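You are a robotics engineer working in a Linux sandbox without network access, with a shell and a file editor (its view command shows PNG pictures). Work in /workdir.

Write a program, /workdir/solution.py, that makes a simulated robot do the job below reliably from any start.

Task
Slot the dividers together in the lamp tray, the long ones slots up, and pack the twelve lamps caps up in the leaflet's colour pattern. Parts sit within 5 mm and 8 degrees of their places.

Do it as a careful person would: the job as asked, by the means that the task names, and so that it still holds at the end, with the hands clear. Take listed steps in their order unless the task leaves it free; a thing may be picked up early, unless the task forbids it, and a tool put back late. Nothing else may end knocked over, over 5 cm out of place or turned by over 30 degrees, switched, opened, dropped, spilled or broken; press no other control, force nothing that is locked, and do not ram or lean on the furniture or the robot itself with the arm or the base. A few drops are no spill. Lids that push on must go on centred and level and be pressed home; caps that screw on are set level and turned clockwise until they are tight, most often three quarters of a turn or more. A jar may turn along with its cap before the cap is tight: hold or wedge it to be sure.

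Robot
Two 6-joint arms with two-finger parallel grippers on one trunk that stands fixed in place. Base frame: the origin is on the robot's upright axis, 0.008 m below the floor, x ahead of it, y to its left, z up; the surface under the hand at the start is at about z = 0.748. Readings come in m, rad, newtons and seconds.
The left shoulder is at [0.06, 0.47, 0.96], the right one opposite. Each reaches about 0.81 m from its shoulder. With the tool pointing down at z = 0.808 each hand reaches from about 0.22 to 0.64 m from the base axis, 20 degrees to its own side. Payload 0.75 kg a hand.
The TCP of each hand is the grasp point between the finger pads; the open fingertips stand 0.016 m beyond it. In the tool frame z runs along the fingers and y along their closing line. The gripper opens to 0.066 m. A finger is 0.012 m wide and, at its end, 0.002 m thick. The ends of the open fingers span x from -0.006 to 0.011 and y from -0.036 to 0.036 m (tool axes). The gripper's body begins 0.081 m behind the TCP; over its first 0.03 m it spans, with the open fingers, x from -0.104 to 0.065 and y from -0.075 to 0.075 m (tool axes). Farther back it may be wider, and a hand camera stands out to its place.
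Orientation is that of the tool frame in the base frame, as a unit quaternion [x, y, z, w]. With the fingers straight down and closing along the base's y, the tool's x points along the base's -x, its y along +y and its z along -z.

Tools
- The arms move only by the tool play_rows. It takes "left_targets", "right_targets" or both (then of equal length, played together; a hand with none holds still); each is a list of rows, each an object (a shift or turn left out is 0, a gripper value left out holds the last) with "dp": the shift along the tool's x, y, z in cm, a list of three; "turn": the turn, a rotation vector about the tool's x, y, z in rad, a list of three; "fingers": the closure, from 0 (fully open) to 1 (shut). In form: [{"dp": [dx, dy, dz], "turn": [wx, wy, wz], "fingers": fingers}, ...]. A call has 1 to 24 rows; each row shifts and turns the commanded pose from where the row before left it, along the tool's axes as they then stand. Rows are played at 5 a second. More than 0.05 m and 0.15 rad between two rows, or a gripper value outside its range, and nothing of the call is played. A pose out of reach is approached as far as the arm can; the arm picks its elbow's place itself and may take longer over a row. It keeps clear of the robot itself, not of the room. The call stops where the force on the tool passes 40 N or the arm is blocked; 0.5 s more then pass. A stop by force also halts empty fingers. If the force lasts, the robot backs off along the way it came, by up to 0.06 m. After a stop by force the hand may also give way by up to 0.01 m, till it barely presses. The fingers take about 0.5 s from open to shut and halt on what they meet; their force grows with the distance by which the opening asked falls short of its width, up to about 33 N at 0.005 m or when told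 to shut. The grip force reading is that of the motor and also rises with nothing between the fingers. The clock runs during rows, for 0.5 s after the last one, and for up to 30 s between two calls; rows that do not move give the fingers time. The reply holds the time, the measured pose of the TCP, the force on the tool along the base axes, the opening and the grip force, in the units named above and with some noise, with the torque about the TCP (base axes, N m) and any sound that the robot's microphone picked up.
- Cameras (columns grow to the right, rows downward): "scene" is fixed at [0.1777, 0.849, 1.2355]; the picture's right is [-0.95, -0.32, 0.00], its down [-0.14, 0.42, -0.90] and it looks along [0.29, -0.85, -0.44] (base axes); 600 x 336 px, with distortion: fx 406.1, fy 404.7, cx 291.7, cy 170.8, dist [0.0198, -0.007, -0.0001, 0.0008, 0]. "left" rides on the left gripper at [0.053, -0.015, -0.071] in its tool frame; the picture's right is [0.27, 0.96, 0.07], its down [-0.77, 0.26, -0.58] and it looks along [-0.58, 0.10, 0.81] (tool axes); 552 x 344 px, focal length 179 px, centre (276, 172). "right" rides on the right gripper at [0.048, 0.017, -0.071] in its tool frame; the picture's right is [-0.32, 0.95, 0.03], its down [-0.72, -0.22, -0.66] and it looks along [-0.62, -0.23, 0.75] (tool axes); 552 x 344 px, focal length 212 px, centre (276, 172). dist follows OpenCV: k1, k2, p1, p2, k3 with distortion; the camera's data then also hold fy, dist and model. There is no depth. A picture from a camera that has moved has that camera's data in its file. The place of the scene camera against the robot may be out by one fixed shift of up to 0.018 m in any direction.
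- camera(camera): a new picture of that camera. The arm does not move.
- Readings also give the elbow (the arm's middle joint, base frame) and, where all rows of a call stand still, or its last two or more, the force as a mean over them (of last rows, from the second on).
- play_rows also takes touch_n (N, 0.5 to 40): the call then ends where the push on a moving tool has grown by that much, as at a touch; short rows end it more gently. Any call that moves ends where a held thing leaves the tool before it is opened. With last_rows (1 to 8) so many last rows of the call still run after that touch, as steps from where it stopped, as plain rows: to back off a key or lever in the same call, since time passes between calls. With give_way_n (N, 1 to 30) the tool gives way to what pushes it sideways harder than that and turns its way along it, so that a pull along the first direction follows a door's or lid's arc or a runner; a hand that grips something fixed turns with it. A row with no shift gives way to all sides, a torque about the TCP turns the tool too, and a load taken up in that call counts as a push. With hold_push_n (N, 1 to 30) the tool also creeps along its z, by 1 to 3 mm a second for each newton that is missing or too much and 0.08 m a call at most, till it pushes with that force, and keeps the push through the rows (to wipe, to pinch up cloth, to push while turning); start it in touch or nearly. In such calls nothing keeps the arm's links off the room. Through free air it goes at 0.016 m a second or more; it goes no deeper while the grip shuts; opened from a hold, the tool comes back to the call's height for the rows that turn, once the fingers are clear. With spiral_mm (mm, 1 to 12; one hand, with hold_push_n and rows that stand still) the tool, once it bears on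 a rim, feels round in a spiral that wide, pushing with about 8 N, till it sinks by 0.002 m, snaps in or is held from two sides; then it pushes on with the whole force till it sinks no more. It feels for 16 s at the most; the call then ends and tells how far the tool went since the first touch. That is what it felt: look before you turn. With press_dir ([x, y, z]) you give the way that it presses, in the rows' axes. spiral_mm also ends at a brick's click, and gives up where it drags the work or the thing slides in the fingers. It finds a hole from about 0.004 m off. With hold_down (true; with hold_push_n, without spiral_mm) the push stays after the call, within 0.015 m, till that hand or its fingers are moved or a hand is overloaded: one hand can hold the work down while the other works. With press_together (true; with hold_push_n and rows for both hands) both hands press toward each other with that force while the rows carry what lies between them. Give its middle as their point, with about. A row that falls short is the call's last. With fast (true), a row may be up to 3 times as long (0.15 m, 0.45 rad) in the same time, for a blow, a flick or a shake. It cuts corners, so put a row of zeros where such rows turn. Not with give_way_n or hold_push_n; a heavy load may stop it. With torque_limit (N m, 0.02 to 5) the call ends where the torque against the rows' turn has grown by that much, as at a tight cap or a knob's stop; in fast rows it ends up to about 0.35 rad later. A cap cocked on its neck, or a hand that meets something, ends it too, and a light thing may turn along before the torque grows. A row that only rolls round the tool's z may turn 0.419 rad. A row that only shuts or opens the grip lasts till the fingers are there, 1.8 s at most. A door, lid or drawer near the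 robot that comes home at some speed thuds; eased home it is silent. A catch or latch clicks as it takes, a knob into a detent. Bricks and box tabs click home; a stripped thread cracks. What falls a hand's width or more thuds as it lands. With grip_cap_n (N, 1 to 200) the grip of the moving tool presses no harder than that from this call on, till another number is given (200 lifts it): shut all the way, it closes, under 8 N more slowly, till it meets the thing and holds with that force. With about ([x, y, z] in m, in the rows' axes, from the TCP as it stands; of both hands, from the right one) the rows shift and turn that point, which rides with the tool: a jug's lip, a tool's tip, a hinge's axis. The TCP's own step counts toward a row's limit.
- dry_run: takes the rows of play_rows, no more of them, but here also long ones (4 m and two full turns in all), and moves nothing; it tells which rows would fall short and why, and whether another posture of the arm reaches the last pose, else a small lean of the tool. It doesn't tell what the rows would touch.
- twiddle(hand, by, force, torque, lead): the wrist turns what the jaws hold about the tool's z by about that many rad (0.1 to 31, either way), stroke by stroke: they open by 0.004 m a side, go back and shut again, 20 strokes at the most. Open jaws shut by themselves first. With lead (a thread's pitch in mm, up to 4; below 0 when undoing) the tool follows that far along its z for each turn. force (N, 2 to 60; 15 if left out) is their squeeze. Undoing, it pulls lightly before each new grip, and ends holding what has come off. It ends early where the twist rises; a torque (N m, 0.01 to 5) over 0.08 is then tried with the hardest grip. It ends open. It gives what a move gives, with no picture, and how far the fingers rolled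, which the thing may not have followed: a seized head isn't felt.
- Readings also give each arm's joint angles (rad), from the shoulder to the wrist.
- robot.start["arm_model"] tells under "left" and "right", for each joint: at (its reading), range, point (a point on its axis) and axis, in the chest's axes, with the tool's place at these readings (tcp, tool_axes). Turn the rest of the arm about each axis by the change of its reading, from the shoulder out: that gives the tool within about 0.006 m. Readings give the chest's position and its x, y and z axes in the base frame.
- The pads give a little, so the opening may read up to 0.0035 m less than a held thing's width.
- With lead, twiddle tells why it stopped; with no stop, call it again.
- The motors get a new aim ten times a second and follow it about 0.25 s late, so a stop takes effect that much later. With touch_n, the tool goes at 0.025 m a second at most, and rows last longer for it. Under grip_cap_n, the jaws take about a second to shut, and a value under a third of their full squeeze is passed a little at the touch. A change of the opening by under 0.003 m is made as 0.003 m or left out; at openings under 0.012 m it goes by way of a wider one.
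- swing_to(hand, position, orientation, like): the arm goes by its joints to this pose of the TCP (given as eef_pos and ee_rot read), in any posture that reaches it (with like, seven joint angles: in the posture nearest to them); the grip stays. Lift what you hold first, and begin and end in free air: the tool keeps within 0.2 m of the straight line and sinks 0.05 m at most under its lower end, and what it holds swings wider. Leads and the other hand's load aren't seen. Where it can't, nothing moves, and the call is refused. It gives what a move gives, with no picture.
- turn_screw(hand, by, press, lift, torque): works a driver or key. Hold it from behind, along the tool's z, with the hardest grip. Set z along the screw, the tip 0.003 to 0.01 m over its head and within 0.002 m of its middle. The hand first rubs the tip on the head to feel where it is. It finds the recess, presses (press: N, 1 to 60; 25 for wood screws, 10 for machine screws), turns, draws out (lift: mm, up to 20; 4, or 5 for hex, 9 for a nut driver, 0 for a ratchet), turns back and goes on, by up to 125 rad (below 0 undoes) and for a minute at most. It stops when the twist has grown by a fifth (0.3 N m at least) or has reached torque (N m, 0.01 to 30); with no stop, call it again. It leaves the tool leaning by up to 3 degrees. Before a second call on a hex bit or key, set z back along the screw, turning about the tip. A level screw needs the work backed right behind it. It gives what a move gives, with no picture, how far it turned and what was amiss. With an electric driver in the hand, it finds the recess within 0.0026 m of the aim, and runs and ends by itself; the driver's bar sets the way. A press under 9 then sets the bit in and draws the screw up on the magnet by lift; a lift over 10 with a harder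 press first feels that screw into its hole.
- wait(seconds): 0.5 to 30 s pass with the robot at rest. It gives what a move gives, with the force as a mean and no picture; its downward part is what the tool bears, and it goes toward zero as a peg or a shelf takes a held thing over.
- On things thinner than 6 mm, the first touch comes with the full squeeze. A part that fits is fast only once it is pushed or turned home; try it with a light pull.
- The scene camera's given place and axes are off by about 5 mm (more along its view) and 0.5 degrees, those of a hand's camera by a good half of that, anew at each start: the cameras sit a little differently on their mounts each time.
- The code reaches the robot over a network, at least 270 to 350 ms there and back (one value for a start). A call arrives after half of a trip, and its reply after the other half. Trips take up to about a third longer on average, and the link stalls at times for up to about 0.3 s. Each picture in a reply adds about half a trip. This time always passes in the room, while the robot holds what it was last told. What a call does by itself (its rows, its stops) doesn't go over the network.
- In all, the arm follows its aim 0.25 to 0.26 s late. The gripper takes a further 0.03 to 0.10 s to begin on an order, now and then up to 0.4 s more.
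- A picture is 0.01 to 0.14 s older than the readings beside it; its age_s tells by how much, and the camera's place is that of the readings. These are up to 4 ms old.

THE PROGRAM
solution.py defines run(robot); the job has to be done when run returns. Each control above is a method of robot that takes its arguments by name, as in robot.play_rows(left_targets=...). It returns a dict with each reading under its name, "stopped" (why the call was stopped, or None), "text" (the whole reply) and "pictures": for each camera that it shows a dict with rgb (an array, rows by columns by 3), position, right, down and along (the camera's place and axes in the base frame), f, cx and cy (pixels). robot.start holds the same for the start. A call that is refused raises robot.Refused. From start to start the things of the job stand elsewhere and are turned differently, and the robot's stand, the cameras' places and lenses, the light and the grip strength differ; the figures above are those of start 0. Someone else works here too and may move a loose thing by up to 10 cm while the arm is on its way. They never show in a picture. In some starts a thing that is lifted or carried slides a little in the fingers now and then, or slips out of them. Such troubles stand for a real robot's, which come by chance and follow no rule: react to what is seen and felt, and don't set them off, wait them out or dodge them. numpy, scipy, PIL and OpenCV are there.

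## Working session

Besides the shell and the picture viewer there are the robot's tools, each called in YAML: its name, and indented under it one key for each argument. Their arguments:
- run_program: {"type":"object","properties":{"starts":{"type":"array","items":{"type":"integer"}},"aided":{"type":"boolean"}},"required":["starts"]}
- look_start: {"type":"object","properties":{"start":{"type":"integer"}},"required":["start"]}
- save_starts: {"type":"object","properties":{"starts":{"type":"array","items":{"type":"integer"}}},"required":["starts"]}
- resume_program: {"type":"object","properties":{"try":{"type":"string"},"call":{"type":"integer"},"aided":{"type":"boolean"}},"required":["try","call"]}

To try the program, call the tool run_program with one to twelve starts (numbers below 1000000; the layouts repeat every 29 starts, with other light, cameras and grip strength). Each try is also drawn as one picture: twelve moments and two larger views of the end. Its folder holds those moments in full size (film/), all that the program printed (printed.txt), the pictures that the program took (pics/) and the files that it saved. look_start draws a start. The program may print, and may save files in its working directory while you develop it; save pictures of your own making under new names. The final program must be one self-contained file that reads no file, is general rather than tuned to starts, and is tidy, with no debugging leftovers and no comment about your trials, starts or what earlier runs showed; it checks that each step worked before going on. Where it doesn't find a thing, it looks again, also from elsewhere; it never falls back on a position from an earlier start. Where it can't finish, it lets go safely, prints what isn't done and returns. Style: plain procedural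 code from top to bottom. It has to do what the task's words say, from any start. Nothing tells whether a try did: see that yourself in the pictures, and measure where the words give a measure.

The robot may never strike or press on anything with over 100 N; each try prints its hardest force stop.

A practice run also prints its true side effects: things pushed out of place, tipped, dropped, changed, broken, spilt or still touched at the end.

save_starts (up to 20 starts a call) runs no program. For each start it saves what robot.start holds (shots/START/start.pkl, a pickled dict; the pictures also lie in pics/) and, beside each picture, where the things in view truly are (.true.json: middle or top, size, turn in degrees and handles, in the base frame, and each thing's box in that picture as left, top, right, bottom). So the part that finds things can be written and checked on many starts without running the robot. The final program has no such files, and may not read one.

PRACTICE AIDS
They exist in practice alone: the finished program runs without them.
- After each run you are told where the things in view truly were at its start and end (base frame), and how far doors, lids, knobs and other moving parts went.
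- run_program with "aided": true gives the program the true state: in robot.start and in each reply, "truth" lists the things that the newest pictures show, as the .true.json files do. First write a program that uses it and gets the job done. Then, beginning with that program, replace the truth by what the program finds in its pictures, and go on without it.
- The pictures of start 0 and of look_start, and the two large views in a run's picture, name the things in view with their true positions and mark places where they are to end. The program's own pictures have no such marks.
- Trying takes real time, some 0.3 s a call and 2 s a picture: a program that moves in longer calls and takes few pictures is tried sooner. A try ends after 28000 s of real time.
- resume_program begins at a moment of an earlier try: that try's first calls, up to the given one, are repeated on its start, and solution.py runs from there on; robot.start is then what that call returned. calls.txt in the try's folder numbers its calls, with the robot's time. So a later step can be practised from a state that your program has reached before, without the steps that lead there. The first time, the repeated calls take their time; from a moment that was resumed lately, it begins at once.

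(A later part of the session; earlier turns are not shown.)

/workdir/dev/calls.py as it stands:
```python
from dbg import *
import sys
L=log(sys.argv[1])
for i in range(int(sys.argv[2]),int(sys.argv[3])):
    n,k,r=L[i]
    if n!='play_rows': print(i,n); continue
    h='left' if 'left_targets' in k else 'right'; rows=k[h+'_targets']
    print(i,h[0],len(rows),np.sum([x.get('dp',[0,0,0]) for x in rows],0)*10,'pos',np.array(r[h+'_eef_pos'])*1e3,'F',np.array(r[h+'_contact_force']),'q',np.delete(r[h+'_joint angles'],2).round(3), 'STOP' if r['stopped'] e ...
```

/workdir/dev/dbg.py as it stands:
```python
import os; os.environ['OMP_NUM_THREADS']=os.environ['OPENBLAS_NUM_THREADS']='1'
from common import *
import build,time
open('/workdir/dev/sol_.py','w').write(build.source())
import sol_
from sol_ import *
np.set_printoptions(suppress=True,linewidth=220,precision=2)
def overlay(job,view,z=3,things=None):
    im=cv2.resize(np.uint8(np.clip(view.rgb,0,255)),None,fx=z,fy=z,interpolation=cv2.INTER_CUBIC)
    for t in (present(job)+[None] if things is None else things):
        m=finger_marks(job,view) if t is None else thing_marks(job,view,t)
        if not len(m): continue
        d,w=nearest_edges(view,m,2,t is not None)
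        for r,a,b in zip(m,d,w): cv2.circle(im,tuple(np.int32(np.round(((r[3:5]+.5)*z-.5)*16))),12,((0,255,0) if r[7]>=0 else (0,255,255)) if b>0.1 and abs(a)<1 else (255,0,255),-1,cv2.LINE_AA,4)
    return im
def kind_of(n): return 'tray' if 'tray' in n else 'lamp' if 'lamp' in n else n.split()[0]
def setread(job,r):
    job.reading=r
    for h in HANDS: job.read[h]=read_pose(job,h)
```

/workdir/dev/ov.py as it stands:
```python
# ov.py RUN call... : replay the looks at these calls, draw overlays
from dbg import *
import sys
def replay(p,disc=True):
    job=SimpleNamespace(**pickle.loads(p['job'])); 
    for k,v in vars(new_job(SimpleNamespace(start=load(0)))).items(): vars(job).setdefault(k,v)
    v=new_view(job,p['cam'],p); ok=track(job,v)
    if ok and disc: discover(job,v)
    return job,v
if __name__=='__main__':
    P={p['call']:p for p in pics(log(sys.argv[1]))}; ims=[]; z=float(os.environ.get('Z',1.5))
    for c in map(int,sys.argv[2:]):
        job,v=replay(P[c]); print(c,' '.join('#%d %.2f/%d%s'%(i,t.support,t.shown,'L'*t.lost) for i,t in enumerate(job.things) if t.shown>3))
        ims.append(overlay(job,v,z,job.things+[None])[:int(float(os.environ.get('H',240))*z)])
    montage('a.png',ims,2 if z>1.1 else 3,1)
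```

run_program:
  starts: [76,77,78,79,80,81,82,83,84,85,86,87]
  aided: true

```text
start 76: the program ran to its end; ended at 991 s after 540 calls; force stops 0; side effects: none; picture: runs/019_start76/film.png
truly, at the start (base frame, m): lamp tray middle [0.468, -0.045, 0.771], turned -2.0 degrees; long divider middle [0.294, 0.33, 0.779], turned -95.0 degrees; long divider middle [0.336, 0.326, 0.779], turned -95.0 degrees; short divider middle [0.338, -0.215, 0.779], turned 85.0 degrees; short divider middle [0.38, -0.218, 0.779], turned 85.0 degrees; short divider middle [0.422, -0.222, 0.779], turned 85.0 degrees; red lamp middle [0.513, 0.176, 0.798], turned 119.0 degrees; blue lamp middle [0.478, -0.276, 0.798], turned 131.0 degrees; yellow lamp middle [0.463, -0.497, 0.798], turned -147.0 degrees; red lamp middle [0.676, -0.319, 0.798], turned -7.0 degrees; blue lamp middle [0.476, 0.229, 0.798], turned 168.0 degrees; yellow lamp middle [0.434, 0.318, 0.798], turned 75.0 degrees; red lamp middle [0.566, 0.288, 0.798], turned 118.0 degrees; blue lamp middle [0.39, 0.102, 0.798], turned -149.0 degrees; yellow lamp middle [0.65, -0.426, 0.798], turned 24.0 degrees; red lamp middle [0.546, -0.18, 0.798], turned 22.0 degrees
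truly, at the end (base frame, m): lamp tray middle [0.469, -0.043, 0.771], turned -1.0 degrees; long divider middle [0.469, -0.017, 0.778], turned 179.0 degrees; long divider middle [0.469, -0.069, 0.778], turned -1.0 degrees; short divider middle [0.521, -0.044, 0.778], turned -90.0 degrees; short divider middle [0.469, -0.043, 0.778], turned 89.0 degrees; short divider middle [0.417, -0.042, 0.778], turned 89.0 degrees; red lamp middle [0.445, 0.01, 0.802], turned 100.0 degrees; blue lamp middle [0.391, -0.04, 0.802], turned -168.0 degrees; yellow lamp middle [0.496, -0.094, 0.802], turned -101.0 degrees; red lamp middle [0.546, -0.096, 0.802], turned 9.0 degrees; blue lamp middle [0.496, 0.008, 0.802], turned 154.0 degrees; yellow lamp middle [0.392, 0.009, 0.802], turned 62.0 degrees; red lamp middle [0.39, -0.095, 0.802], turned 89.0 degrees; blue lamp middle [0.548, -0.043, 0.802], turned -164.0 degrees; yellow lamp middle [0.548, 0.007, 0.802], turned 40.0 degrees; red lamp middle [0.497, -0.044, 0.802], turned 39.0 degrees
[475] Setback: the blue lamp isn't where it was
[540] Done: the dividers are slotted together and the lamps stand in the leaflet's pattern.

start 77: the program ran to its end; ended at 1249 s after 644 calls; force stops 0; side effects: none; picture: runs/019_start77/film.png
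truly, at the start (base frame, m): lamp tray middle [0.518, 0.019, 0.762], turned -93.0 degrees; long divider middle [0.391, 0.31, 0.77], turned -92.0 degrees; long divider middle [0.434, 0.308, 0.77], turned -92.0 degrees; short divider middle [0.34, -0.297, 0.77], turned 71.0 degrees; short divider middle [0.381, -0.311, 0.77], turned 71.0 degrees; short divider middle [0.421, -0.325, 0.77], turned 71.0 degrees; blue lamp middle [0.574, -0.213, 0.79], turned 50.0 degrees; red lamp middle [0.455, -0.212, 0.79], turned -160.0 degrees; yellow lamp middle [0.655, 0.158, 0.79], turned 110.0 degrees; blue lamp middle [0.382, -0.169, 0.79], turned -117.0 degrees; red lamp middle [0.5, 0.342, 0.79], turned 175.0 degrees; yellow lamp middle [0.643, 0.353, 0.79], turned -164.0 degrees; blue lamp middle [0.496, 0.26, 0.79], turned 143.0 degrees; red lamp middle [0.706, -0.329, 0.79], turned 30.0 degrees; yellow lamp middle [0.523, -0.256, 0.79], turned -81.0 degrees; blue lamp middle [0.502, 0.41, 0.79], turned 174.0 degrees
truly, at the end (base frame, m): lamp tray middle [0.521, 0.018, 0.762], turned -93.0 degrees; long divider middle [0.547, 0.016, 0.769], turned -93.0 degrees; long divider middle [0.494, 0.019, 0.769], turned 87.0 degrees; short divider middle [0.521, 0.018, 0.769], turned -3.0 degrees; short divider middle [0.518, -0.035, 0.769], turned 177.0 degrees; short divider middle [0.523, 0.071, 0.769], turned 177.0 degrees; blue lamp middle [0.576, 0.042, 0.794], turned 107.0 degrees; red lamp middle [0.469, 0.049, 0.794], turned 123.0 degrees; yellow lamp middle [0.57, -0.064, 0.794], turned 141.0 degrees; blue lamp middle [0.471, 0.1, 0.794], turned -146.0 degrees; red lamp middle [0.526, 0.097, 0.794], turned 143.0 degrees; yellow lamp middle [0.579, 0.094,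 0.794], turned 179.0 degrees; blue lamp middle [0.52, -0.009, 0.794], turned 21.0 degrees; red lamp middle [0.573, -0.011, 0.794], turned 88.0 degrees; yellow lamp middle [0.523, 0.046, 0.794], turned -124.0 degrees; blue lamp middle [0.462, -0.06, 0.794], turned 73.0 degrees
[80] Setback: the long divider didn't go into its place
[141] Setback: the long divider didn't go into its place
[363] Setback: the yellow lamp has slid in the fingers, or its place has moved
[644] Done: the dividers are slotted together and the lamps stand in the leaflet's pattern.

start 78: the program ran to its end; ended at 1195 s after 616 calls; force stops 0; side effects: none; picture: runs/019_start78/film.png
truly, at the start (base frame, m): lamp tray middle [0.515, 0.028, 0.768], turned -110.0 degrees; long divider middle [0.397, 0.254, 0.777], turned -95.0 degrees; long divider middle [0.442, 0.25, 0.777], turned -95.0 degrees; short divider middle [0.306, -0.287, 0.777], turned 82.0 degrees; short divider middle [0.351, -0.293, 0.777], turned 82.0 degrees; short divider middle [0.396, -0.299, 0.777], turned 82.0 degrees; red lamp middle [0.36, 0.033, 0.798], turned -74.0 degrees; blue lamp middle [0.526, -0.357, 0.798], turned -164.0 degrees; yellow lamp middle [0.61, 0.291, 0.798], turned 102.0 degrees; red lamp middle [0.544, 0.216, 0.798], turned 77.0 degrees; blue lamp middle [0.528, 0.282, 0.798], turned 53.0 degrees; yellow lamp middle [0.608, -0.202, 0.798], turned -177.0 degrees; red lamp middle [0.553, 0.409, 0.798], turned -3.0 degrees; blue lamp middle [0.622, -0.448, 0.798], turned -3.0 degrees; yellow lamp middle [0.417, -0.415, 0.798], turned 156.0 degrees; red lamp middle [0.406, -0.49, 0.798], turned 44.0 degrees
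truly, at the end (base frame, m): lamp tray middle [0.52, 0.032, 0.768], turned -110.0 degrees; long divider middle [0.546, 0.022, 0.776], turned -110.0 degrees; long divider middle [0.493, 0.042, 0.776], turned -110.0 degrees; short divider middle [0.52, 0.032, 0.776], turned 160.0 degrees; short divider middle [0.5, -0.021, 0.776], turned -20.0 degrees; short divider middle [0.539, 0.085, 0.776], turned -20.0 degrees; red lamp middle [0.511, 0.003, 0.802], turned -62.0 degrees; blue lamp middle [0.489, -0.048, 0.802], turned -138.0 degrees; yellow lamp middle [0.603, 0.091, 0.802], turned 95.0 degrees; red lamp middle [0.58, 0.04, 0.802], turned 106.0 degrees; blue lamp middle [0.551, 0.111, 0.802], turned 50.0 degrees; yellow lamp middle [0.542, -0.067, 0.802], turned -166.0 degrees; red lamp middle [0.44, -0.029, 0.802], turned -67.0 degrees; blue lamp middle [0.562, -0.015, 0.802], turned 10.0 degrees; yellow lamp middle [0.457, 0.026, 0.802], turned 169.0 degrees; red lamp middle [0.495, 0.131, 0.802], turned 146.0 degrees
[49] Setback: the long divider isn't where it was
[55] Setback: the long divider isn't where it was
[616] Done: the dividers are slotted together and the lamps stand in the leaflet's pattern.

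start 79: the program ran to its end; ended at 998 s after 544 calls; force stops 0; side effects: none; picture: runs/019_start79/film.png
truly, at the start (base frame, m): lamp tray middle [0.49, 0.013, 0.756], turned 5.0 degrees; long divider middle [0.306, 0.366, 0.764], turned -88.0 degrees; long divider middle [0.35, 0.368, 0.764], turned -88.0 degrees; short divider middle [0.328, -0.283, 0.764], turned 94.0 degrees; short divider middle [0.372, -0.279, 0.764], turned 94.0 degrees; short divider middle [0.415, -0.276, 0.764], turned 94.0 degrees; red lamp middle [0.753, -0.308, 0.784], turned 47.0 degrees; blue lamp middle [0.615, -0.225, 0.784], turned 160.0 degrees; yellow lamp middle [0.366, 0.164, 0.784], turned 56.0 degrees; red lamp middle [0.667, 0.403, 0.784], turned -19.0 degrees; blue lamp middle [0.483, 0.182, 0.784], turned 116.0 degrees; yellow lamp middle [0.742, -0.225, 0.784], turned 156.0 degrees; red lamp middle [0.415, -0.118, 0.784], turned -119.0 degrees; blue lamp middle [0.484, 0.353, 0.784], turned -80.0 degrees; yellow lamp middle [0.549, -0.358, 0.784], turned -166.0 degrees; red lamp middle [0.427, 0.485, 0.784], turned -74.0 degrees
truly, at the end (base frame, m): lamp tray middle [0.488, 0.015, 0.756], turned 5.0 degrees; long divider middle [0.492, -0.012, 0.763], turned 5.0 degrees; long divider middle [0.486, 0.042, 0.763], turned 5.0 degrees; short divider middle [0.543, 0.02, 0.763], turned -85.0 degrees; short divider middle [0.489, 0.015, 0.763], turned -84.0 degrees; short divider middle [0.435, 0.01, 0.763], turned -85.0 degrees; red lamp middle [0.793, -0.393, 0.752], turned 25.0 degrees; blue lamp middle [0.569, 0.023, 0.789], turned -163.0 degrees; yellow lamp middle [0.414, -0.048, 0.789], turned 78.0 degrees; red lamp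 middle [0.519, -0.037, 0.789], turned -57.0 degrees; blue lamp middle [0.47, -0.043, 0.789], turned 93.0 degrees; yellow lamp middle [0.574, -0.031, 0.789], turned 146.0 degrees; red lamp middle [0.563, 0.075, 0.789], turned -96.0 degrees; blue lamp middle [0.409, 0.007, 0.789], turned -109.0 degrees; yellow lamp middle [0.517, 0.019, 0.789], turned -99.0 degrees; red lamp middle [0.463, 0.01, 0.789], turned -158.0 degrees
[306] Setback: the right arm stopped: stopped in row 10 (right hand): the held thing left the tool; the commanded pose is now the measured one
[544] Not done. Not in place: red lamp

start 80: the program ran to its end; ended at 1084 s after 571 calls; force stops 0; side effects: none; picture: runs/019_start80/film.png
truly, at the start (base frame, m): lamp tray middle [0.511, -0.105, 0.758], turned -25.0 degrees; long divider middle [0.427, 0.176, 0.767], turned -102.0 degrees; long divider middle [0.471, 0.166, 0.767], turned -102.0 degrees; short divider middle [0.343, -0.357, 0.767], turned 79.0 degrees; short divider middle [0.388, -0.366, 0.767], turned 79.0 degrees; short divider middle [0.432, -0.374, 0.767], turned 79.0 degrees; red lamp middle [0.514, 0.338, 0.788], turned 40.0 degrees; yellow lamp middle [0.601, -0.281, 0.788], turned -107.0 degrees; blue lamp middle [0.539, 0.199, 0.788], turned -164.0 degrees; red lamp middle [0.331, -0.202, 0.788], turned 14.0 degrees; yellow lamp middle [0.3, -0.533, 0.788], turned -115.0 degrees; blue lamp middle [0.667, 0.04, 0.788], turned 80.0 degrees; red lamp middle [0.402, -0.53, 0.788], turned 7.0 degrees; yellow lamp middle [0.691, -0.408, 0.788], turned -19.0 degrees; blue lamp middle [0.43, -0.625, 0.788], turned 171.0 degrees; red lamp middle [0.535, 0.031, 0.788], turned -54.0 degrees
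truly, at the end (base frame, m): lamp tray middle [0.512, -0.103, 0.758], turned -26.0 degrees; long divider middle [0.525, -0.078, 0.766], turned -26.0 degrees; long divider middle [0.5, -0.129, 0.766], turned -26.0 degrees; short divider middle [0.563, -0.128, 0.766], turned -116.0 degrees; short divider middle [0.512, -0.103, 0.766], turned 64.0 degrees; short divider middle [0.462, -0.079, 0.766], turned 64.0 degrees; red lamp middle [0.413, -0.119, 0.792], turned 138.0 degrees; yellow lamp middle [0.589, -0.14, 0.792], turned -58.0 degrees; blue lamp middle [0.488, -0.093, 0.792], turned -110.0 degrees; red lamp middle [0.535, -0.115, 0.792], turned 168.0 degrees; yellow lamp middle [0.462, -0.141, 0.792], turned -51.0 degrees; blue lamp middle [0.463, -0.017, 0.792], turned 25.0 degrees; red lamp middle [0.564, -0.19, 0.792], turned 58.0 degrees; yellow lamp middle [0.562, -0.065, 0.792], turned 16.0 degrees; blue lamp middle [0.614, -0.088, 0.792], turned 100.0 degrees; red lamp middle [0.512, -0.041, 0.792], turned -61.0 degrees
[571] Done: the dividers are slotted together and the lamps stand in the leaflet's pattern.

start 81: the program ran to its end; ended at 933 s after 501 calls; force stops 0; side effects: none; picture: runs/019_start81/film.png
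truly, at the start (base frame, m): lamp tray middle [0.454, 0.084, 0.762], turned 152.0 degrees; long divider middle [0.257, 0.394, 0.77], turned -99.0 degrees; long divider middle [0.3, 0.387, 0.77], turned -99.0 degrees; short divider middle [0.313, -0.232, 0.77], turned 117.0 degrees; short divider middle [0.352, -0.212, 0.77], turned 117.0 degrees; short divider middle [0.39, -0.193, 0.77], turned 117.0 degrees; red lamp middle [0.379, -0.385, 0.79], turned 100.0 degrees; yellow lamp middle [0.398, 0.502, 0.79], turned -92.0 degrees; blue lamp middle [0.474, -0.129, 0.79], turned -13.0 degrees; red lamp middle [0.351, -0.081, 0.79], turned 27.0 degrees; yellow lamp middle [0.561, 0.431, 0.79], turned 25.0 degrees; blue lamp middle [0.446, 0.381, 0.79], turned 16.0 degrees; red lamp middle [0.507, -0.199, 0.79], turned 79.0 degrees; yellow lamp middle [0.559, -0.113, 0.79], turned -179.0 degrees; blue lamp middle [0.359, 0.327, 0.79], turned 127.0 degrees; red lamp middle [0.367, 0.406, 0.79], turned 94.0 degrees
truly, at the end (base frame, m): lamp tray middle [0.456, 0.084, 0.762], turned 152.0 degrees; long divider middle [0.443, 0.06, 0.769], turned -28.0 degrees; long divider middle [0.468, 0.107, 0.769], turned -29.0 degrees; short divider middle [0.503, 0.058, 0.769], turned -119.0 degrees; short divider middle [0.456, 0.083, 0.769], turned -118.0 degrees; short divider middle [0.409, 0.109, 0.769], turned 61.0 degrees; red lamp middle [0.359, 0.075, 0.794], turned -48.0 degrees; yellow lamp middle [0.385, 0.121, 0.794], turned -178.0 degrees; blue lamp middle [0.552, 0.094, 0.794], turned -26.0 degrees; red lamp middle [0.478, 0.073, 0.794], turned 35.0 degrees; yellow lamp middle [0.408, 0.048, 0.794], turned -18.0 degrees; blue lamp middle [0.433, 0.096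, 0.794], turned 48.0 degrees; red lamp middle [0.501, -0.001, 0.794], turned 96.0 degrees; yellow lamp middle [0.527, 0.046, 0.794], turned -177.0 degrees; blue lamp middle [0.41, 0.169, 0.794], turned 69.0 degrees; red lamp middle [0.458, 0.143, 0.794], turned 36.0 degrees
[501] Done: the dividers are slotted together and the lamps stand in the leaflet's pattern.

start 82: the program ran to its end; ended at 946 s after 515 calls; force stops 0; side effects: none; picture: runs/019_start82/film.png
truly, at the start (base frame, m): lamp tray middle [0.469, 0.009, 0.768], turned 94.0 degrees; long divider middle [0.268, 0.197, 0.776], turned -74.0 degrees; long divider middle [0.308, 0.209, 0.776], turned -74.0 degrees; short divider middle [0.457, -0.269, 0.776], turned 97.0 degrees; short divider middle [0.499, -0.264, 0.776], turned 97.0 degrees; short divider middle [0.54, -0.259, 0.776], turned 97.0 degrees; yellow lamp middle [0.636, -0.055, 0.795], turned 82.0 degrees; blue lamp middle [0.635, -0.195, 0.795], turned 127.0 degrees; red lamp middle [0.678, -0.289, 0.795], turned -85.0 degrees; yellow lamp middle [0.505, 0.216, 0.795], turned -166.0 degrees; blue lamp middle [0.399, 0.273, 0.795], turned 62.0 degrees; red lamp middle [0.591, 0.065, 0.795], turned -71.0 degrees; yellow lamp middle [0.442, 0.214, 0.795], turned 163.0 degrees; blue lamp middle [0.303, 0.357, 0.795], turned -74.0 degrees; red lamp middle [0.424, 0.371, 0.795], turned -84.0 degrees; yellow lamp middle [0.44, -0.486, 0.795], turned -160.0 degrees
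truly, at the end (base frame, m): lamp tray middle [0.468, 0.011, 0.768], turned 94.0 degrees; long divider middle [0.494, 0.013, 0.775], turned -86.0 degrees; long divider middle [0.442, 0.01, 0.775], turned 94.0 degrees; short divider middle [0.468, 0.011, 0.775], turned -176.0 degrees; short divider middle [0.471, -0.04, 0.775], turned 4.0 degrees; short divider middle [0.465, 0.062, 0.775], turned 3.0 degrees; yellow lamp middle [0.518, 0.039, 0.799], turned 26.0 degrees; blue lamp middle [0.52, -0.011, 0.799], turned 146.0 degrees; red lamp middle [0.466, 0.037, 0.799], turned -35.0 degrees; yellow lamp middle [0.469, -0.015, 0.799], turned -176.0 degrees; blue lamp middle [0.415, 0.033, 0.799], turned 142.0 degrees; red lamp middle [0.523, -0.064, 0.799], turned -7.0 degrees; yellow lamp middle [0.42, -0.068, 0.799], turned 124.0 degrees; blue lamp middle [0.461, 0.089, 0.799], turned -99.0 degrees; red lamp middle [0.515, 0.092, 0.799], turned 56.0 degrees; yellow lamp middle [0.411, 0.087, 0.799], turned 55.0 degrees
[515] Done: the dividers are slotted together and the lamps stand in the leaflet's pattern.

start 83: the program ran to its end; ended at 994 s after 547 calls; force stops 0; side effects: none; picture: runs/019_start83/film.png
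truly, at the start (base frame, m): lamp tray middle [0.476, -0.014, 0.754], turned -13.0 degrees; long divider middle [0.41, 0.259, 0.762], turned -90.0 degrees; long divider middle [0.449, 0.259, 0.762], turned -90.0 degrees; short divider middle [0.309, -0.16, 0.762], turned 65.0 degrees; short divider middle [0.345, -0.177, 0.762], turned 65.0 degrees; short divider middle [0.38, -0.194, 0.762], turned 65.0 degrees; red lamp middle [0.427, -0.219, 0.78], turned 131.0 degrees; yellow lamp middle [0.585, -0.349, 0.78], turned 144.0 degrees; blue lamp middle [0.575, -0.262, 0.78], turned -93.0 degrees; red lamp middle [0.298, 0.034, 0.78], turned -120.0 degrees; yellow lamp middle [0.295, 0.347, 0.78], turned 81.0 degrees; blue lamp middle [0.363, -0.431, 0.78], turned -35.0 degrees; red lamp middle [0.369, 0.118, 0.78], turned -130.0 degrees; yellow lamp middle [0.46, -0.43, 0.78], turned 75.0 degrees; blue lamp middle [0.583, -0.154, 0.78], turned -2.0 degrees; red lamp middle [0.309, 0.217, 0.78], turned -54.0 degrees
truly, at the end (base frame, m): lamp tray middle [0.477, -0.016, 0.754], turned -13.0 degrees; long divider middle [0.483, 0.007, 0.761], turned -13.0 degrees; long divider middle [0.471, -0.04, 0.761], turned 167.0 degrees; short divider middle [0.524, -0.027, 0.761], turned -103.0 degrees; short divider middle [0.477, -0.016, 0.761], turned -103.0 degrees; short divider middle [0.429, -0.005, 0.761], turned -104.0 degrees; red lamp middle [0.465, 0.037, 0.784], turned 178.0 degrees; yellow lamp middle [0.548, -0.033, 0.784], turned 175.0 degrees; blue lamp middle [0.453, -0.009, 0.784], turned -75.0 degrees; red lamp middle [0.5, -0.022, 0.784], turned -133.0 degrees; yellow lamp middle [0.441, -0.059, 0.784], turned -98.0 degrees; blue lamp middle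 [0.418, 0.047, 0.784], turned 116.0 degrees; red lamp middle [0.536, -0.081, 0.784], turned -159.0 degrees; yellow lamp middle [0.405, 0.001, 0.784], turned 106.0 degrees; blue lamp middle [0.561, 0.015, 0.784], turned 44.0 degrees; red lamp middle [0.394, -0.045, 0.784], turned -82.0 degrees
[547] Done: the dividers are slotted together and the lamps stand in the leaflet's pattern.

start 84: the program ran to its end; ended at 1205 s after 643 calls; force stops 0; side effects: none; picture: runs/019_start84/film.png
truly, at the start (base frame, m): lamp tray middle [0.533, -0.027, 0.772], turned -135.0 degrees; long divider middle [0.307, 0.304, 0.78], turned -85.0 degrees; long divider middle [0.348, 0.307, 0.78], turned -85.0 degrees; short divider middle [0.404, -0.274, 0.78], turned 114.0 degrees; short divider middle [0.441, -0.257, 0.78], turned 114.0 degrees; short divider middle [0.479, -0.241, 0.78], turned 114.0 degrees; red lamp middle [0.697, 0.337, 0.799], turned -117.0 degrees; yellow lamp middle [0.34, -0.15, 0.799], turned -79.0 degrees; blue lamp middle [0.635, -0.285, 0.799], turned -26.0 degrees; red lamp middle [0.505, 0.303, 0.799], turned -176.0 degrees; yellow lamp middle [0.643, 0.17, 0.799], turned 104.0 degrees; blue lamp middle [0.347, 0.046, 0.799], turned -10.0 degrees; red lamp middle [0.421, 0.357, 0.799], turned -70.0 degrees; yellow lamp middle [0.555, -0.279, 0.799], turned 5.0 degrees; blue lamp middle [0.535, 0.403, 0.799], turned 126.0 degrees; red lamp middle [0.706, -0.376, 0.799], turned -49.0 degrees
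truly, at the end (base frame, m): lamp tray middle [0.532, -0.024, 0.772], turned -135.0 degrees; long divider middle [0.551, -0.042, 0.779], turned 45.0 degrees; long divider middle [0.514, -0.006, 0.779], turned 45.0 degrees; short divider middle [0.568, 0.012, 0.779], turned 136.0 degrees; short divider middle [0.532, -0.024, 0.779], turned -44.0 degrees; short divider middle [0.497, -0.06, 0.779], turned -44.0 degrees; red lamp middle [0.55, 0.066, 0.803], turned -146.0 degrees; yellow lamp middle [0.478, -0.079, 0.803], turned -121.0 degrees; blue lamp middle [0.624, -0.006, 0.803], turned -54.0 degrees; red lamp middle [0.514, -0.042, 0.803], turned 67.0 degrees; yellow lamp middle [0.587, 0.028, 0.803], turned 106.0 degrees; blue lamp middle [0.478, -0.006, 0.803], turned -142.0 degrees; red lamp middle [0.443, -0.044, 0.803], turned -128.0 degrees; yellow lamp middle [0.551, -0.077, 0.803], turned 22.0 degrees; blue lamp middle [0.514, -0.115, 0.803], turned 7.0 degrees; red lamp middle [0.587, -0.042, 0.803], turned -47.0 degrees
[490] Setback: the left arm stopped: stopped in row 7 (left hand): the held thing left the tool; the commanded pose is now the measured one
[643] Done: the dividers are slotted together and the lamps stand in the leaflet's pattern.

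start 85: the program ran to its end; ended at 979 s after 539 calls; force stops 0; side effects: none; picture: runs/019_start85/film.png
truly, at the start (base frame, m): lamp tray middle [0.494, -0.182, 0.767], turned 157.0 degrees; long divider middle [0.453, 0.158, 0.775], turned -127.0 degrees; long divider middle [0.485, 0.133, 0.775], turned -127.0 degrees; short divider middle [0.29, -0.398, 0.775], turned 80.0 degrees; short divider middle [0.33, -0.406, 0.775], turned 80.0 degrees; short divider middle [0.37, -0.413, 0.775], turned 80.0 degrees; red lamp middle [0.52, -0.571, 0.794], turned 142.0 degrees; yellow lamp middle [0.346, -0.08, 0.794], turned -88.0 degrees; blue lamp middle [0.659, 0.278, 0.794], turned -177.0 degrees; red lamp middle [0.657, -0.586, 0.794], turned -34.0 degrees; yellow lamp middle [0.531, -0.35, 0.794], turned 67.0 degrees; blue lamp middle [0.56, 0.323, 0.794], turned 55.0 degrees; red lamp middle [0.499, -0.04, 0.794], turned 108.0 degrees; yellow lamp middle [0.605, -0.048, 0.794], turned -21.0 degrees; blue lamp middle [0.454, -0.377, 0.794], turned -28.0 degrees; red lamp middle [0.357, -0.535, 0.794], turned 77.0 degrees
truly, at the end (base frame, m): lamp tray middle [0.496, -0.178, 0.767], turned 157.0 degrees; long divider middle [0.506, -0.155, 0.774], turned 157.0 degrees; long divider middle [0.486, -0.201, 0.774], turned 157.0 degrees; short divider middle [0.542, -0.198, 0.774], turned 67.0 degrees; short divider middle [0.496, -0.178, 0.774], turned 67.0 degrees; short divider middle [0.449, -0.158, 0.774], turned 67.0 degrees; red lamp middle [0.547, -0.254, 0.798], turned 179.0 degrees; yellow lamp middle [0.427, -0.148, 0.798], turned -124.0 degrees; blue lamp middle [0.447, -0.102, 0.798], turned 116.0 degrees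; red lamp middle [0.521, -0.187, 0.798], turned 21.0 degrees; yellow lamp middle [0.567, -0.207, 0.798], turned 90.0 degrees; blue lamp middle [0.5, -0.235, 0.798], turned 33.0 degrees; red lamp middle [0.492, -0.12, 0.798], turned 102.0 degrees; yellow lamp middle [0.541, -0.14, 0.798], turned -55.0 degrees; blue lamp middle [0.474, -0.168, 0.798], turned -20.0 degrees; red lamp middle [0.408, -0.195, 0.798], turned 115.0 degrees
[539] Done: the dividers are slotted together and the lamps stand in the leaflet's pattern.

start 86: the program ran to its end; ended at 927 s after 502 calls; force stops 0; side effects: none; picture: runs/019_start86/film.png
truly, at the start (base frame, m): lamp tray middle [0.454, 0.046, 0.766], turned -63.0 degrees; long divider middle [0.237, 0.297, 0.773], turned -78.0 degrees; long divider middle [0.276, 0.305, 0.773], turned -78.0 degrees; short divider middle [0.323, -0.223, 0.773], turned 102.0 degrees; short divider middle [0.363, -0.214, 0.773], turned 102.0 degrees; short divider middle [0.402, -0.206, 0.773], turned 102.0 degrees; red lamp middle [0.705, -0.19, 0.792], turned -69.0 degrees; blue lamp middle [0.522, -0.142, 0.792], turned 31.0 degrees; yellow lamp middle [0.465, 0.447, 0.792], turned 77.0 degrees; red lamp middle [0.572, -0.078, 0.792], turned 93.0 degrees; blue lamp middle [0.642, 0.389, 0.792], turned -125.0 degrees; yellow lamp middle [0.497, -0.311, 0.792], turned -131.0 degrees; red lamp middle [0.477, -0.443, 0.792], turned 80.0 degrees; blue lamp middle [0.596, 0.049, 0.792], turned 104.0 degrees; yellow lamp middle [0.309, -0.033, 0.792], turned 13.0 degrees; red lamp middle [0.378, 0.254, 0.792], turned 25.0 degrees
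truly, at the end (base frame, m): lamp tray middle [0.452, 0.047, 0.766], turned -63.0 degrees; long divider middle [0.475, 0.058, 0.772], turned 117.0 degrees; long divider middle [0.43, 0.035, 0.772], turned -63.0 degrees; short divider middle [0.475, 0.002, 0.772], turned 27.0 degrees; short divider middle [0.452, 0.047, 0.772], turned -153.0 degrees; short divider middle [0.429, 0.091, 0.772], turned -153.0 degrees; red lamp middle [0.465, 0.025, 0.796], turned -72.0 degrees; blue lamp middle [0.397, 0.048, 0.796], turned 60.0 degrees; yellow lamp middle [0.441, 0.07, 0.796], turned 60.0 degrees; red lamp middle [0.443, -0.045, 0.796], turned 106.0 degrees; blue lamp middle [0.509, 0.05, 0.796], turned -161.0 degrees; yellow lamp middle [0.417, 0.001, 0.796], turned 106.0 degrees; red lamp middle [0.487, 0.093, 0.796], turned -30.0 degrees; blue lamp middle [0.489, -0.021, 0.796], turned 101.0 degrees; yellow lamp middle [0.531, 0.003, 0.796], turned 42.0 degrees; red lamp middle [0.373, 0.091, 0.796], turned 39.0 degrees
[84] Setback: the long divider has slid in the fingers, or its place has moved
[502] Done: the dividers are slotted together and the lamps stand in the leaflet's pattern.

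start 87: the program ran to its end; ended at 1085 s after 556 calls; force stops 0; side effects: none; picture: runs/019_start87/film.png
truly, at the start (base frame, m): lamp tray middle [0.475, 0.081, 0.772], turned -92.0 degrees; long divider middle [0.314, 0.318, 0.78], turned -82.0 degrees; long divider middle [0.354, 0.324, 0.78], turned -82.0 degrees; short divider middle [0.325, -0.256, 0.78], turned 92.0 degrees; short divider middle [0.365, -0.254, 0.78], turned 92.0 degrees; short divider middle [0.405, -0.253, 0.78], turned 92.0 degrees; red lamp middle [0.422, 0.329, 0.798], turned -31.0 degrees; yellow lamp middle [0.523, 0.323, 0.798], turned -179.0 degrees; blue lamp middle [0.637, 0.072, 0.798], turned 124.0 degrees; red lamp middle [0.53, -0.406, 0.798], turned 63.0 degrees; yellow lamp middle [0.352, 0.035, 0.798], turned -160.0 degrees; blue lamp middle [0.61, 0.004, 0.798], turned 115.0 degrees; red lamp middle [0.594, 0.286, 0.798], turned 84.0 degrees; yellow lamp middle [0.553, -0.243, 0.798], turned 14.0 degrees; blue lamp middle [0.421, -0.136, 0.798], turned 76.0 degrees; red lamp middle [0.599, -0.067, 0.798], turned 136.0 degrees
truly, at the end (base frame, m): lamp tray middle [0.479, 0.08, 0.772], turned -92.0 degrees; long divider middle [0.454, 0.081, 0.779], turned -92.0 degrees; long divider middle [0.504, 0.079, 0.779], turned -92.0 degrees; short divider middle [0.477, 0.031, 0.779], turned 178.0 degrees; short divider middle [0.479, 0.08, 0.779], turned 178.0 degrees; short divider middle [0.481, 0.13, 0.779], turned 178.0 degrees; red lamp middle [0.432, 0.157, 0.802], turned -61.0 degrees; yellow lamp middle [0.482, 0.154, 0.802], turned 150.0 degrees; blue lamp middle [0.532, 0.152, 0.802], turned 78.0 degrees; red lamp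 middle [0.426, 0.008, 0.802], turned 106.0 degrees; yellow lamp middle [0.477, 0.006, 0.802], turned -145.0 degrees; blue lamp middle [0.528, 0.005, 0.802], turned 99.0 degrees; red lamp middle [0.53, 0.104, 0.802], turned 53.0 degrees; yellow lamp middle [0.529, 0.055, 0.802], turned 133.0 degrees; blue lamp middle [0.428, 0.057, 0.802], turned 105.0 degrees; red lamp middle [0.478, 0.057, 0.802], turned 180.0 degrees
[75] Setback: the long divider didn't go into its place
[556] Done: the dividers are slotted together and the lamps stand in the leaflet's pattern.
```

```bash
cd /workdir; awk -F'[][ ]' '$2>=292 && $2<=325' runs/019_start79/out.txt | cut -c1-200; grep -E "MOVE|LOST|found|PRINT" runs/019_start79/out.txt | tail -16 | cut -c1-200; cd dev; python3 calls.py 019_start79 302 309; cat tp.py
```

```text
[292 575]   look r watch 0.6s o25.2 tray 0.93/119 it 0.88/66 tilt 0.1 pad [-1.9  0.7 92.8] ang -34.2 | true [ 0.1 -4.  -1.3] 2
[295 580]   look r confirm 0.6s o38.4 tray 0.94/138 it 0.71/32 tilt 0.0 pad [ -3.7   0.9 145.9] ang -34.3 | true [ 1.4 -3.6 -1.6] 0
[295 580] END [ 1.2 -0.   0. ] tray [487.8  19.1] empty 10
[295 580] MOVE red lamp #8 right  margin 9.0 tilt 48 [ 752.7 -301.5  831.1] [516.3 -32.2 834.8]
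[297 586]   look r look_at 0.2s o66.0 tray 0.00/0 it 0.96/65 tilt 0.0 pad [-109.5  -42.9  231.2] ang -25.8 | true [-3.5 -7.6 -2.8] 0
[300 590]   look r close_in 0.2s o48.0 tray 0.00/0 it 0.75/36 tilt 0.0 pad [ -0.7  -0.6 125.8] ang -47.6 | true [-3.7 -7.5 -2.8] 0
[302 593]   look r close_in 0.2s o48.0 tray 0.00/0 it 0.82/98 tilt 0.0 pad [-0.3  1.2 90.2] ang -48.0 | true [-3.5 -7.6 -2.8] 0
[303 595]    settle 1 [ 0.3 -1.2  0.7] -> [-0.  -0.5  1.2]
[305 596]   look r take 0.2s o25.6 tray 0.00/0 it 0.90/86 tilt 1.5 pad [-0.5 -0.4 90.2] ang -49.6 | true [-3.5 -7.6 -2.3] 0
[306 596]    !! stopped in row 10 (right hand): the held thing left the tool; the commanded pose is now the measured one []
[306 600] PRINT Setback: the right arm stopped: stopped in row 10 (right hand): the held thing left the tool; the commanded pose is now the measured one
[310 605]   look r look_at 0.5s o66.0 tray 1.00/16 it 0.92/51 tilt 89.3 pad [-263.   114.8   -4.7] ang 56.6 | true [-7.5 -8.5 -0.8] 91 lamp#8 found
[312 608]   look r look_at 0.2s o66.0 tray 0.00/0 it 0.95/58 tilt 89.8 pad [-244.7  128.3  -20.9] ang -115.3 | true [-7.1 -8.5 -1.2] 91
[313 608]   look r look_at 0.2s o66.0 tray 0.00/0 it 0.95/58 tilt 90.0 pad [-244.5  128.2  -22. ] ang -115.6 | true [-7.  -8.5 -1.2] 91
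[313 608] MOVE red lamp #10 left  margin 6.8 tilt 32 [658.4 409.9 831.8] [519.4 -30.3 835.6]
[316 617]   look l look_at 0.2s o66.0 tray 0.00/0 it 0.97/51 tilt 0.0 pad [-63.6  21.5 253.5] ang -7.6 | true [ 6.4 -5.8 -2.8] 0
[319 622]   look l close_in 0.2s o48.0 tray 0.00/0 it 0.92/57 tilt 0.0 pad [  0.9  -1.6 122.4] ang -31.6 | true [ 6.3 -5.8 -2.8] 0
[321 624]   look l close_in 0.2s o48.0 tray 0.00/0 it 0.85/117 tilt 0.0 pad [ 0.7  0.2 84.7] ang -31.4 | true [ 6.6 -5.8 -2.8] 0
[173 366] MOVE short divider #5 right  margin 9.0 tilt 20 [ 417.7 -281.   789.6] [433.7  21.2 788.4]
[204 425] MOVE yellow lamp #6 right  margin 9.0 tilt 48 [ 740.7 -220.   831.1] [570.1 -27.8 834.9]
[234 480] MOVE blue lamp #7 right  margin 6.3 tilt 64 [ 612.4 -217.2  829.7] [562.4  26.7 833.5]
[268 537] MOVE yellow lamp #17 right  margin 9.0 tilt 32 [ 552.3 -352.6  831.8] [513.3  20.5 835.6]
[295 580] MOVE red lamp #8 right  margin 9.0 tilt 48 [ 752.7 -301.5  831.1] [516.3 -32.2 834.8]
[306 600] PRINT Setback: the right arm stopped: stopped in row 10 (right hand): the held thing left the tool; the commanded pose is now the measured one
[310 605]   look r look_at 0.5s o66.0 tray 1.00/16 it 0.92/51 tilt 89.3 pad [-263.   114.8   -4.7] ang 56.6 | true [-7.5 -8.5 -0.8] 91 lamp#8 found
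[313 608] MOVE red lamp #10 left  margin 6.8 tilt 32 [658.4 409.9 831.8] [519.4 -30.3 835.6]
[354 674] MOVE red lamp #13 left  margin 9.0 tilt 32 [ 415.8 -114.3  831.8] [561.6  82.1 835.6]
[383 719] MOVE red lamp #14 left  margin 9.0 tilt 16 [419.6 488.2 831.9] [461.6  15.4 835.8]
[410 766] MOVE blue lamp #9 left  margin 9.0 tilt 16 [596.7 329.5 832. ] [510.1  74.7 835.8]
[436 807] MOVE blue lamp #12 left  margin 8.8 tilt 24 [479.9 185.1 831.9] [467.3 -37.4 835.8]
[460 847] MOVE blue lamp #11 left  margin 9.0 tilt 8 [480.9 354.8 831.2] [410.1   8.6 835.6]
[485 887] MOVE yellow lamp #16 right  margin 8.0 tilt 32 [ 488.2 -217.9  831.7] [455.1  68.1 835.6]
[511 933] MOVE yellow lamp #15 left  margin 9.0 tilt 24 [363.5 166.2 831.9] [413.6 -43.2 835.8]
[544 997] PRINT Not done. Not in place: red lamp
302 camera
303 r 2 [ 0.82 -4.2   0.21] pos [ 749.5 -305.5  822.8] F [-3.4 -0.4  4.6] q [ 0.23  1.01  0.94  0.02  0.39 -0.1 ] 
304 r 2 [0 0 0] pos [ 750.  -306.8  822.6] F [3.3 1.1 5. ] q [ 0.23  1.01  0.94  0.02  0.39 -0.09] 
305 camera
306 r 11 [-134.09  -10.26 -116.58] pos [ 751.6 -308.9  948.4] F [-0.3 -0.3  0.6] q [ 0.23  0.86  0.79 -0.01  0.68 -0.07] STOP
307 r 2 [0 0 0] pos [ 751.5 -307.9  948.5] F [3.1 2.3 0.1] q [ 0.23  0.86  0.79  0.    0.68 -0.07] 
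308 swing_to
# tp.py RUN call... : plan from the state at these calls
from ov import *
def upgrade(job):
    for t in job.things: vars(t).setdefault('seat',None)
    if hasattr(job,'racks') and job.racks: job.fixtures=job.fixtures[:1]+[solid(RACK,r.pose) for r in job.racks]
def show(job,m):
    if m is None: print('  None'); return
    g=inverse(pose_of(job,m.thing))@m.take if m.take is not None else inverse(m.thing.local)
    print('  ',name_of(m.thing),m.hand,'swap' if m.swap else '','margin %.1f'%(m.margin*1e3),'pad',apply(g,PAD)*1e3,'dir',g[:3,2],'goal',m.goal[:3,3],m.goal[:3,2])
if __name__=='__main__':
    P=[p for p in pics(log(sys.argv[1])) if p['job']]
    for c in map(int,sys.argv[2:]):
        p=[p for p in P if p['call']<=c][-1]
        job=SimpleNamespace(**pickle.loads(p['job'])); upgrade(job); note_seated(job)
        for k in range(int(os.environ.get('N',1))):
            if not empty_seats(job): break
            t=time.time(); m=plan_next(job); print(p['call'],len(empty_seats(job)),'%.1fs'%(time.time()-t),end=''); show(job,m)
            if not m: break
            rest_on(job,m.thing,'tray' if over_tray(job,m.goal[:3,3]) else 'table',sliding(MM,.01),m.goal); note_seated(job)
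```

```bash
cd /workdir; awk -F'[][ ]' '$2>=62 && $2<=80' runs/019_start77/out.txt | cut -c1-170; awk -F'[][ ]' '$2>=124 && $2<=141' runs/019_start77/out.txt | cut -c1-170; echo;  awk -F'[][ ]' '$2>=58 && $2<=75' runs/019_start87/out.txt | cut -c1-170; echo; awk -F'[][ ]' '$2>=76 && $2<=98' runs/019_start86/out.txt | cut -c1-170
```

```text
[62 179]   look l take 0.7s o2.9 tray 0.00/0 it 0.67/24 tilt 0.2 pad [68.3  0.  41.9] ang -30.0 | true [-10.2   1.6  -2.3] 0
[64 184]   look l watch 0.5s o2.9 tray 1.00/196 it 0.80/24 tilt 1.3 pad [68.4 -0.  41.8] ang -29.9 | true [-7.6 -0.1 -2.8] 1
[66 188]   look r look_at 0.6s o66.0 tray 0.96/246 it 0.97/64 tilt 1.4 pad [68.5 -0.  42.1] ang -30.4 | true [-7.3 -0.4 -2.3] 1
[68 192]   look l watch 0.5s o2.9 tray 1.00/274 it 0.84/24 tilt 0.3 pad [68.7 -0.  42.3] ang -30.2 | true [-6.6 -0.  -1.8] 0
[69 192]   look r look_at 0.6s o66.0 tray 0.92/140 it 0.96/82 tilt 0.4 pad [68.8 -0.  42.3] ang -30.5 | true [-6.6 -0.  -1.4] 0
[71 197]    settle 2 [ 2.2 -0.6  0. ] -> [ 0.2 -1.2  3.4]
[72 199]    down [-2.5  0.6 -5.5] F [-12.7   6.8   3.7]
[73 200]    down [-0.7  0.1  1.3] F [ 4.  -1.7  5.7]
[74 202]    down [-0.2  0.9 -0.3] F [-1.4  1.7  6.8]
[75 203]    down [-0.3 -0.8  0.4] F [0.8 0.1 6.1]
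[76 204]    down [-0.5 -1.5  2.4] F [ 5.7 -1.1  6.3]
[77 206]    down [ 1.7 -2.2  8.7] F [-11.9   7.   11.3]
[78 208]    down [ 5.  -4.5 18.1] F [-10.    6.4  15. ]
[79 208]   look l watch 0.5s o2.9 tray 0.85/360 it 0.44/10 tilt 1.3 pad [68.5 -0.  42.6] ang -30.4 | true [-7.1 -1.2 13. ] 13
[80 208]   look r look_at 0.7s o66.0 tray 0.81/178 it 0.94/73 tilt 13.1 pad [68.4 -0.2 41.2] ang -18.5 | true [-6.5  0.3 -2.7] 13
[80 208] PRINT Setback: the long divider didn't go into its place
[125 296]   look l take 0.5s o2.9 tray 0.00/0 it 0.47/43 tilt 0.9 pad [-21.8  -0.2  43.4] ang -19.5 | true [-7.8 -2.  -0.5] 0 low#2 0.47/43
[128 305]   look l watch 0.7s o2.9 tray 1.00/278 it 0.84/42 tilt 0.3 pad [-26.3  -0.1  43.3] ang -19.4 | true [-5.9  5.5 -1. ] 1
[130 310]   look r look_at 0.8s o65.6 tray 0.97/164 it 0.66/46 tilt 0.3 pad [-25.6  -0.   42.7] ang -19.5 | true [-5.5  5.  -1.5] 1
[132 313]   look l watch 0.5s o2.9 tray 1.00/295 it 0.74/30 tilt 0.5 pad [-25.7  -0.   42.8] ang -19.4 | true [-5.9  4.8 -1.2] 1
[133 313]   look r look_at 0.6s o65.6 tray 0.97/194 it 0.92/65 tilt 0.2 pad [-23.    0.5  41.4] ang -19.2 | true [-5.3  2.  -2.5] 1
[136 319]    settle 3 [ 3.2 -4.2 -1.7] -> [0.7 0.2 1. ]
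[137 321]    down [-1.8  0.4 -0.6] F [ 3.1 -2.9  5. ]
[138 322]    down [-1.2 -0.2  2.7] F [-0.4 -1.   6.2]
[139 324]    down [ 0.4 -1.9 11.7] F [ 3.2 -2.7 14.4]
[140 324]   look l watch 0.6s o2.9 tray 1.00/269 it 0.73/25 tilt 0.4 pad [-21.8   0.3  40.4] ang -20.3 | true [-5.2  2.2 -5.2] 3
[141 324]   look r look_at 0.6s o65.6 tray 0.97/182 it 0.95/66 tilt 2.7 pad [-22.3   0.3  42.1] ang -22.6 | true [-5.3  2.2 -3.4] 4
[141 324] PRINT Setback: the long divider didn't go into its place

[59 165]   look r look_at 1.0s o65.9 tray 0.95/332 it 0.80/41 tilt 1.4 pad [19.3 -0.1 38.3] ang -10.8 | true [-6.2 -3.8 -0.6] 2
[61 169]   look l watch 0.7s o2.5 tray 1.00/286 it 0.83/53 tilt 6.8 pad [19.7 -1.4 35.5] ang -17.1 | true [-6.3 -4.  -1.5] 1
[63 172]   look r look_at 0.6s o65.9 tray 0.94/218 it 0.84/54 tilt 3.0 pad [19.4 -1.9 34. ] ang -13.2 | true [-5.4 -2.9 -4.7] 1
[67 179]    settle 4 [ 1.4 -2.7 -3.6] -> [ 0.3 -0.1  2.7]
[68 180]    down [ 0.1 -1.  -1.7] F [ 5.3 -2.1  5.7]
[69 182]    down [ 1.  -1.1  1.8] F [ 5.  -3.6  7.8]
[70 184]    down [ 1.1 -0.2  2.3] F [ 3.3 -2.5  7.5]
[71 185]    down [2.2 0.3 2.9] F [11.  -5.8 10.5]
[72 187]    down [ 4.1 -2.  13.7] F [ 3.  -0.9 17.6]
[73 187]   look l watch 0.8s o2.7 tray 1.00/350 it 0.70/49 tilt 16.2 pad [19.2 -1.3 33.7] ang 2.4 | true [-6.2 -4.1 -7.3] 13
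[75 190]   look r look_at 0.8s o65.9 tray 0.93/213 it 0.90/61 tilt 13.0 pad [18.6 -1.1 38.4] ang -1.1 | true [-5.5 -3.9 -0.4] 13
[75 190] PRINT Setback: the long divider didn't go into its place

[76 179]   look l close_in 0.4s o27.9 tray 0.78/32 it 0.99/168 tilt 0.1 pad [19.3 -0.6 41.2] ang -0.2 | true [-8.3  3.9 -1.1] 0
[78 181]   look l take 0.4s o2.9 tray 0.00/0 it 1.00/53 tilt 0.6 pad [19.4 -0.  41.2] ang -0.0 | true [-8.7  4.  -1.1] 0
[80 184]   look l take 0.6s o2.9 tray 0.00/0 it 0.98/59 tilt 3.4 pad [18.  -0.4 48.9] ang 3.2 | true [-7.8  5.4 -4.9] 0
[82 189]   look l watch 0.7s o2.9 tray 0.98/423 it 0.98/49 tilt 1.0 pad [17.9 -0.3 49.4] ang 3.0 | true [-4.5  8.8 -5. ] 4
[84 194]   look r look_at 0.8s o65.9 tray 0.95/175 it 0.66/34 tilt 2.3 pad [17.8 -0.2 51.5] ang 1.6 | true [-4.6  8.1 -2.8] 4
[84 194] PRINT Setback: the long divider has slid in the fingers, or its place has moved
[84 194] MOVE long divider #2 left  margin 9.0 tilt -2 held [428.8  41.  805.2]
[86 198]   look l watch 0.6s o2.9 tray 0.98/424 it 1.00/54 tilt 2.3 pad [18.1 -0.1 51.7] ang 1.6 | true [-4.4  8.4 -2.1] 4
[88 203]   look r look_at 0.8s o65.9 tray 0.97/175 it 0.69/37 tilt 3.7 pad [17.9 -0.2 51.7] ang 0.2 | true [-4.3  7.6 -2.2] 4
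[90 206]   look l watch 0.7s o2.9 tray 1.00/440 it 1.00/51 tilt 0.4 pad [18.1 -0.1 52.3] ang 0.6 | true [-4.4  7.  -1.2] 1
[91 206]   look r look_at 0.8s o65.9 tray 0.99/153 it 0.68/68 tilt 0.2 pad [17.8 -0.1 52.2] ang 0.0 | true [-4.   6.5 -0.9] 1
[92 210]    settle 1 [ 0.   0.3 -7.4] -> [-0.  -0.2 -2.6]
[93 211]    down [-0.4  1.1 -5. ] F [ 3.8 -5.   6.3]
[94 212]    down [-0.4  0.6 -2.2] F [ 20.1 -22.7  -2.1]
[95 214]    down [-2.2  2.7 -4.9] F [ 0.8 -0.5  5.1]
[96 215]    down [-2.   2.5 -3.9] F [ 1.8 -3.7  4.5]
[97 217]    down [-2.6  3.4 -5. ] F [0.  0.8 4.4]
[98 218]    down [ 0.4 -0.2  1.4] F [-17.8  19.8   6.4]
```

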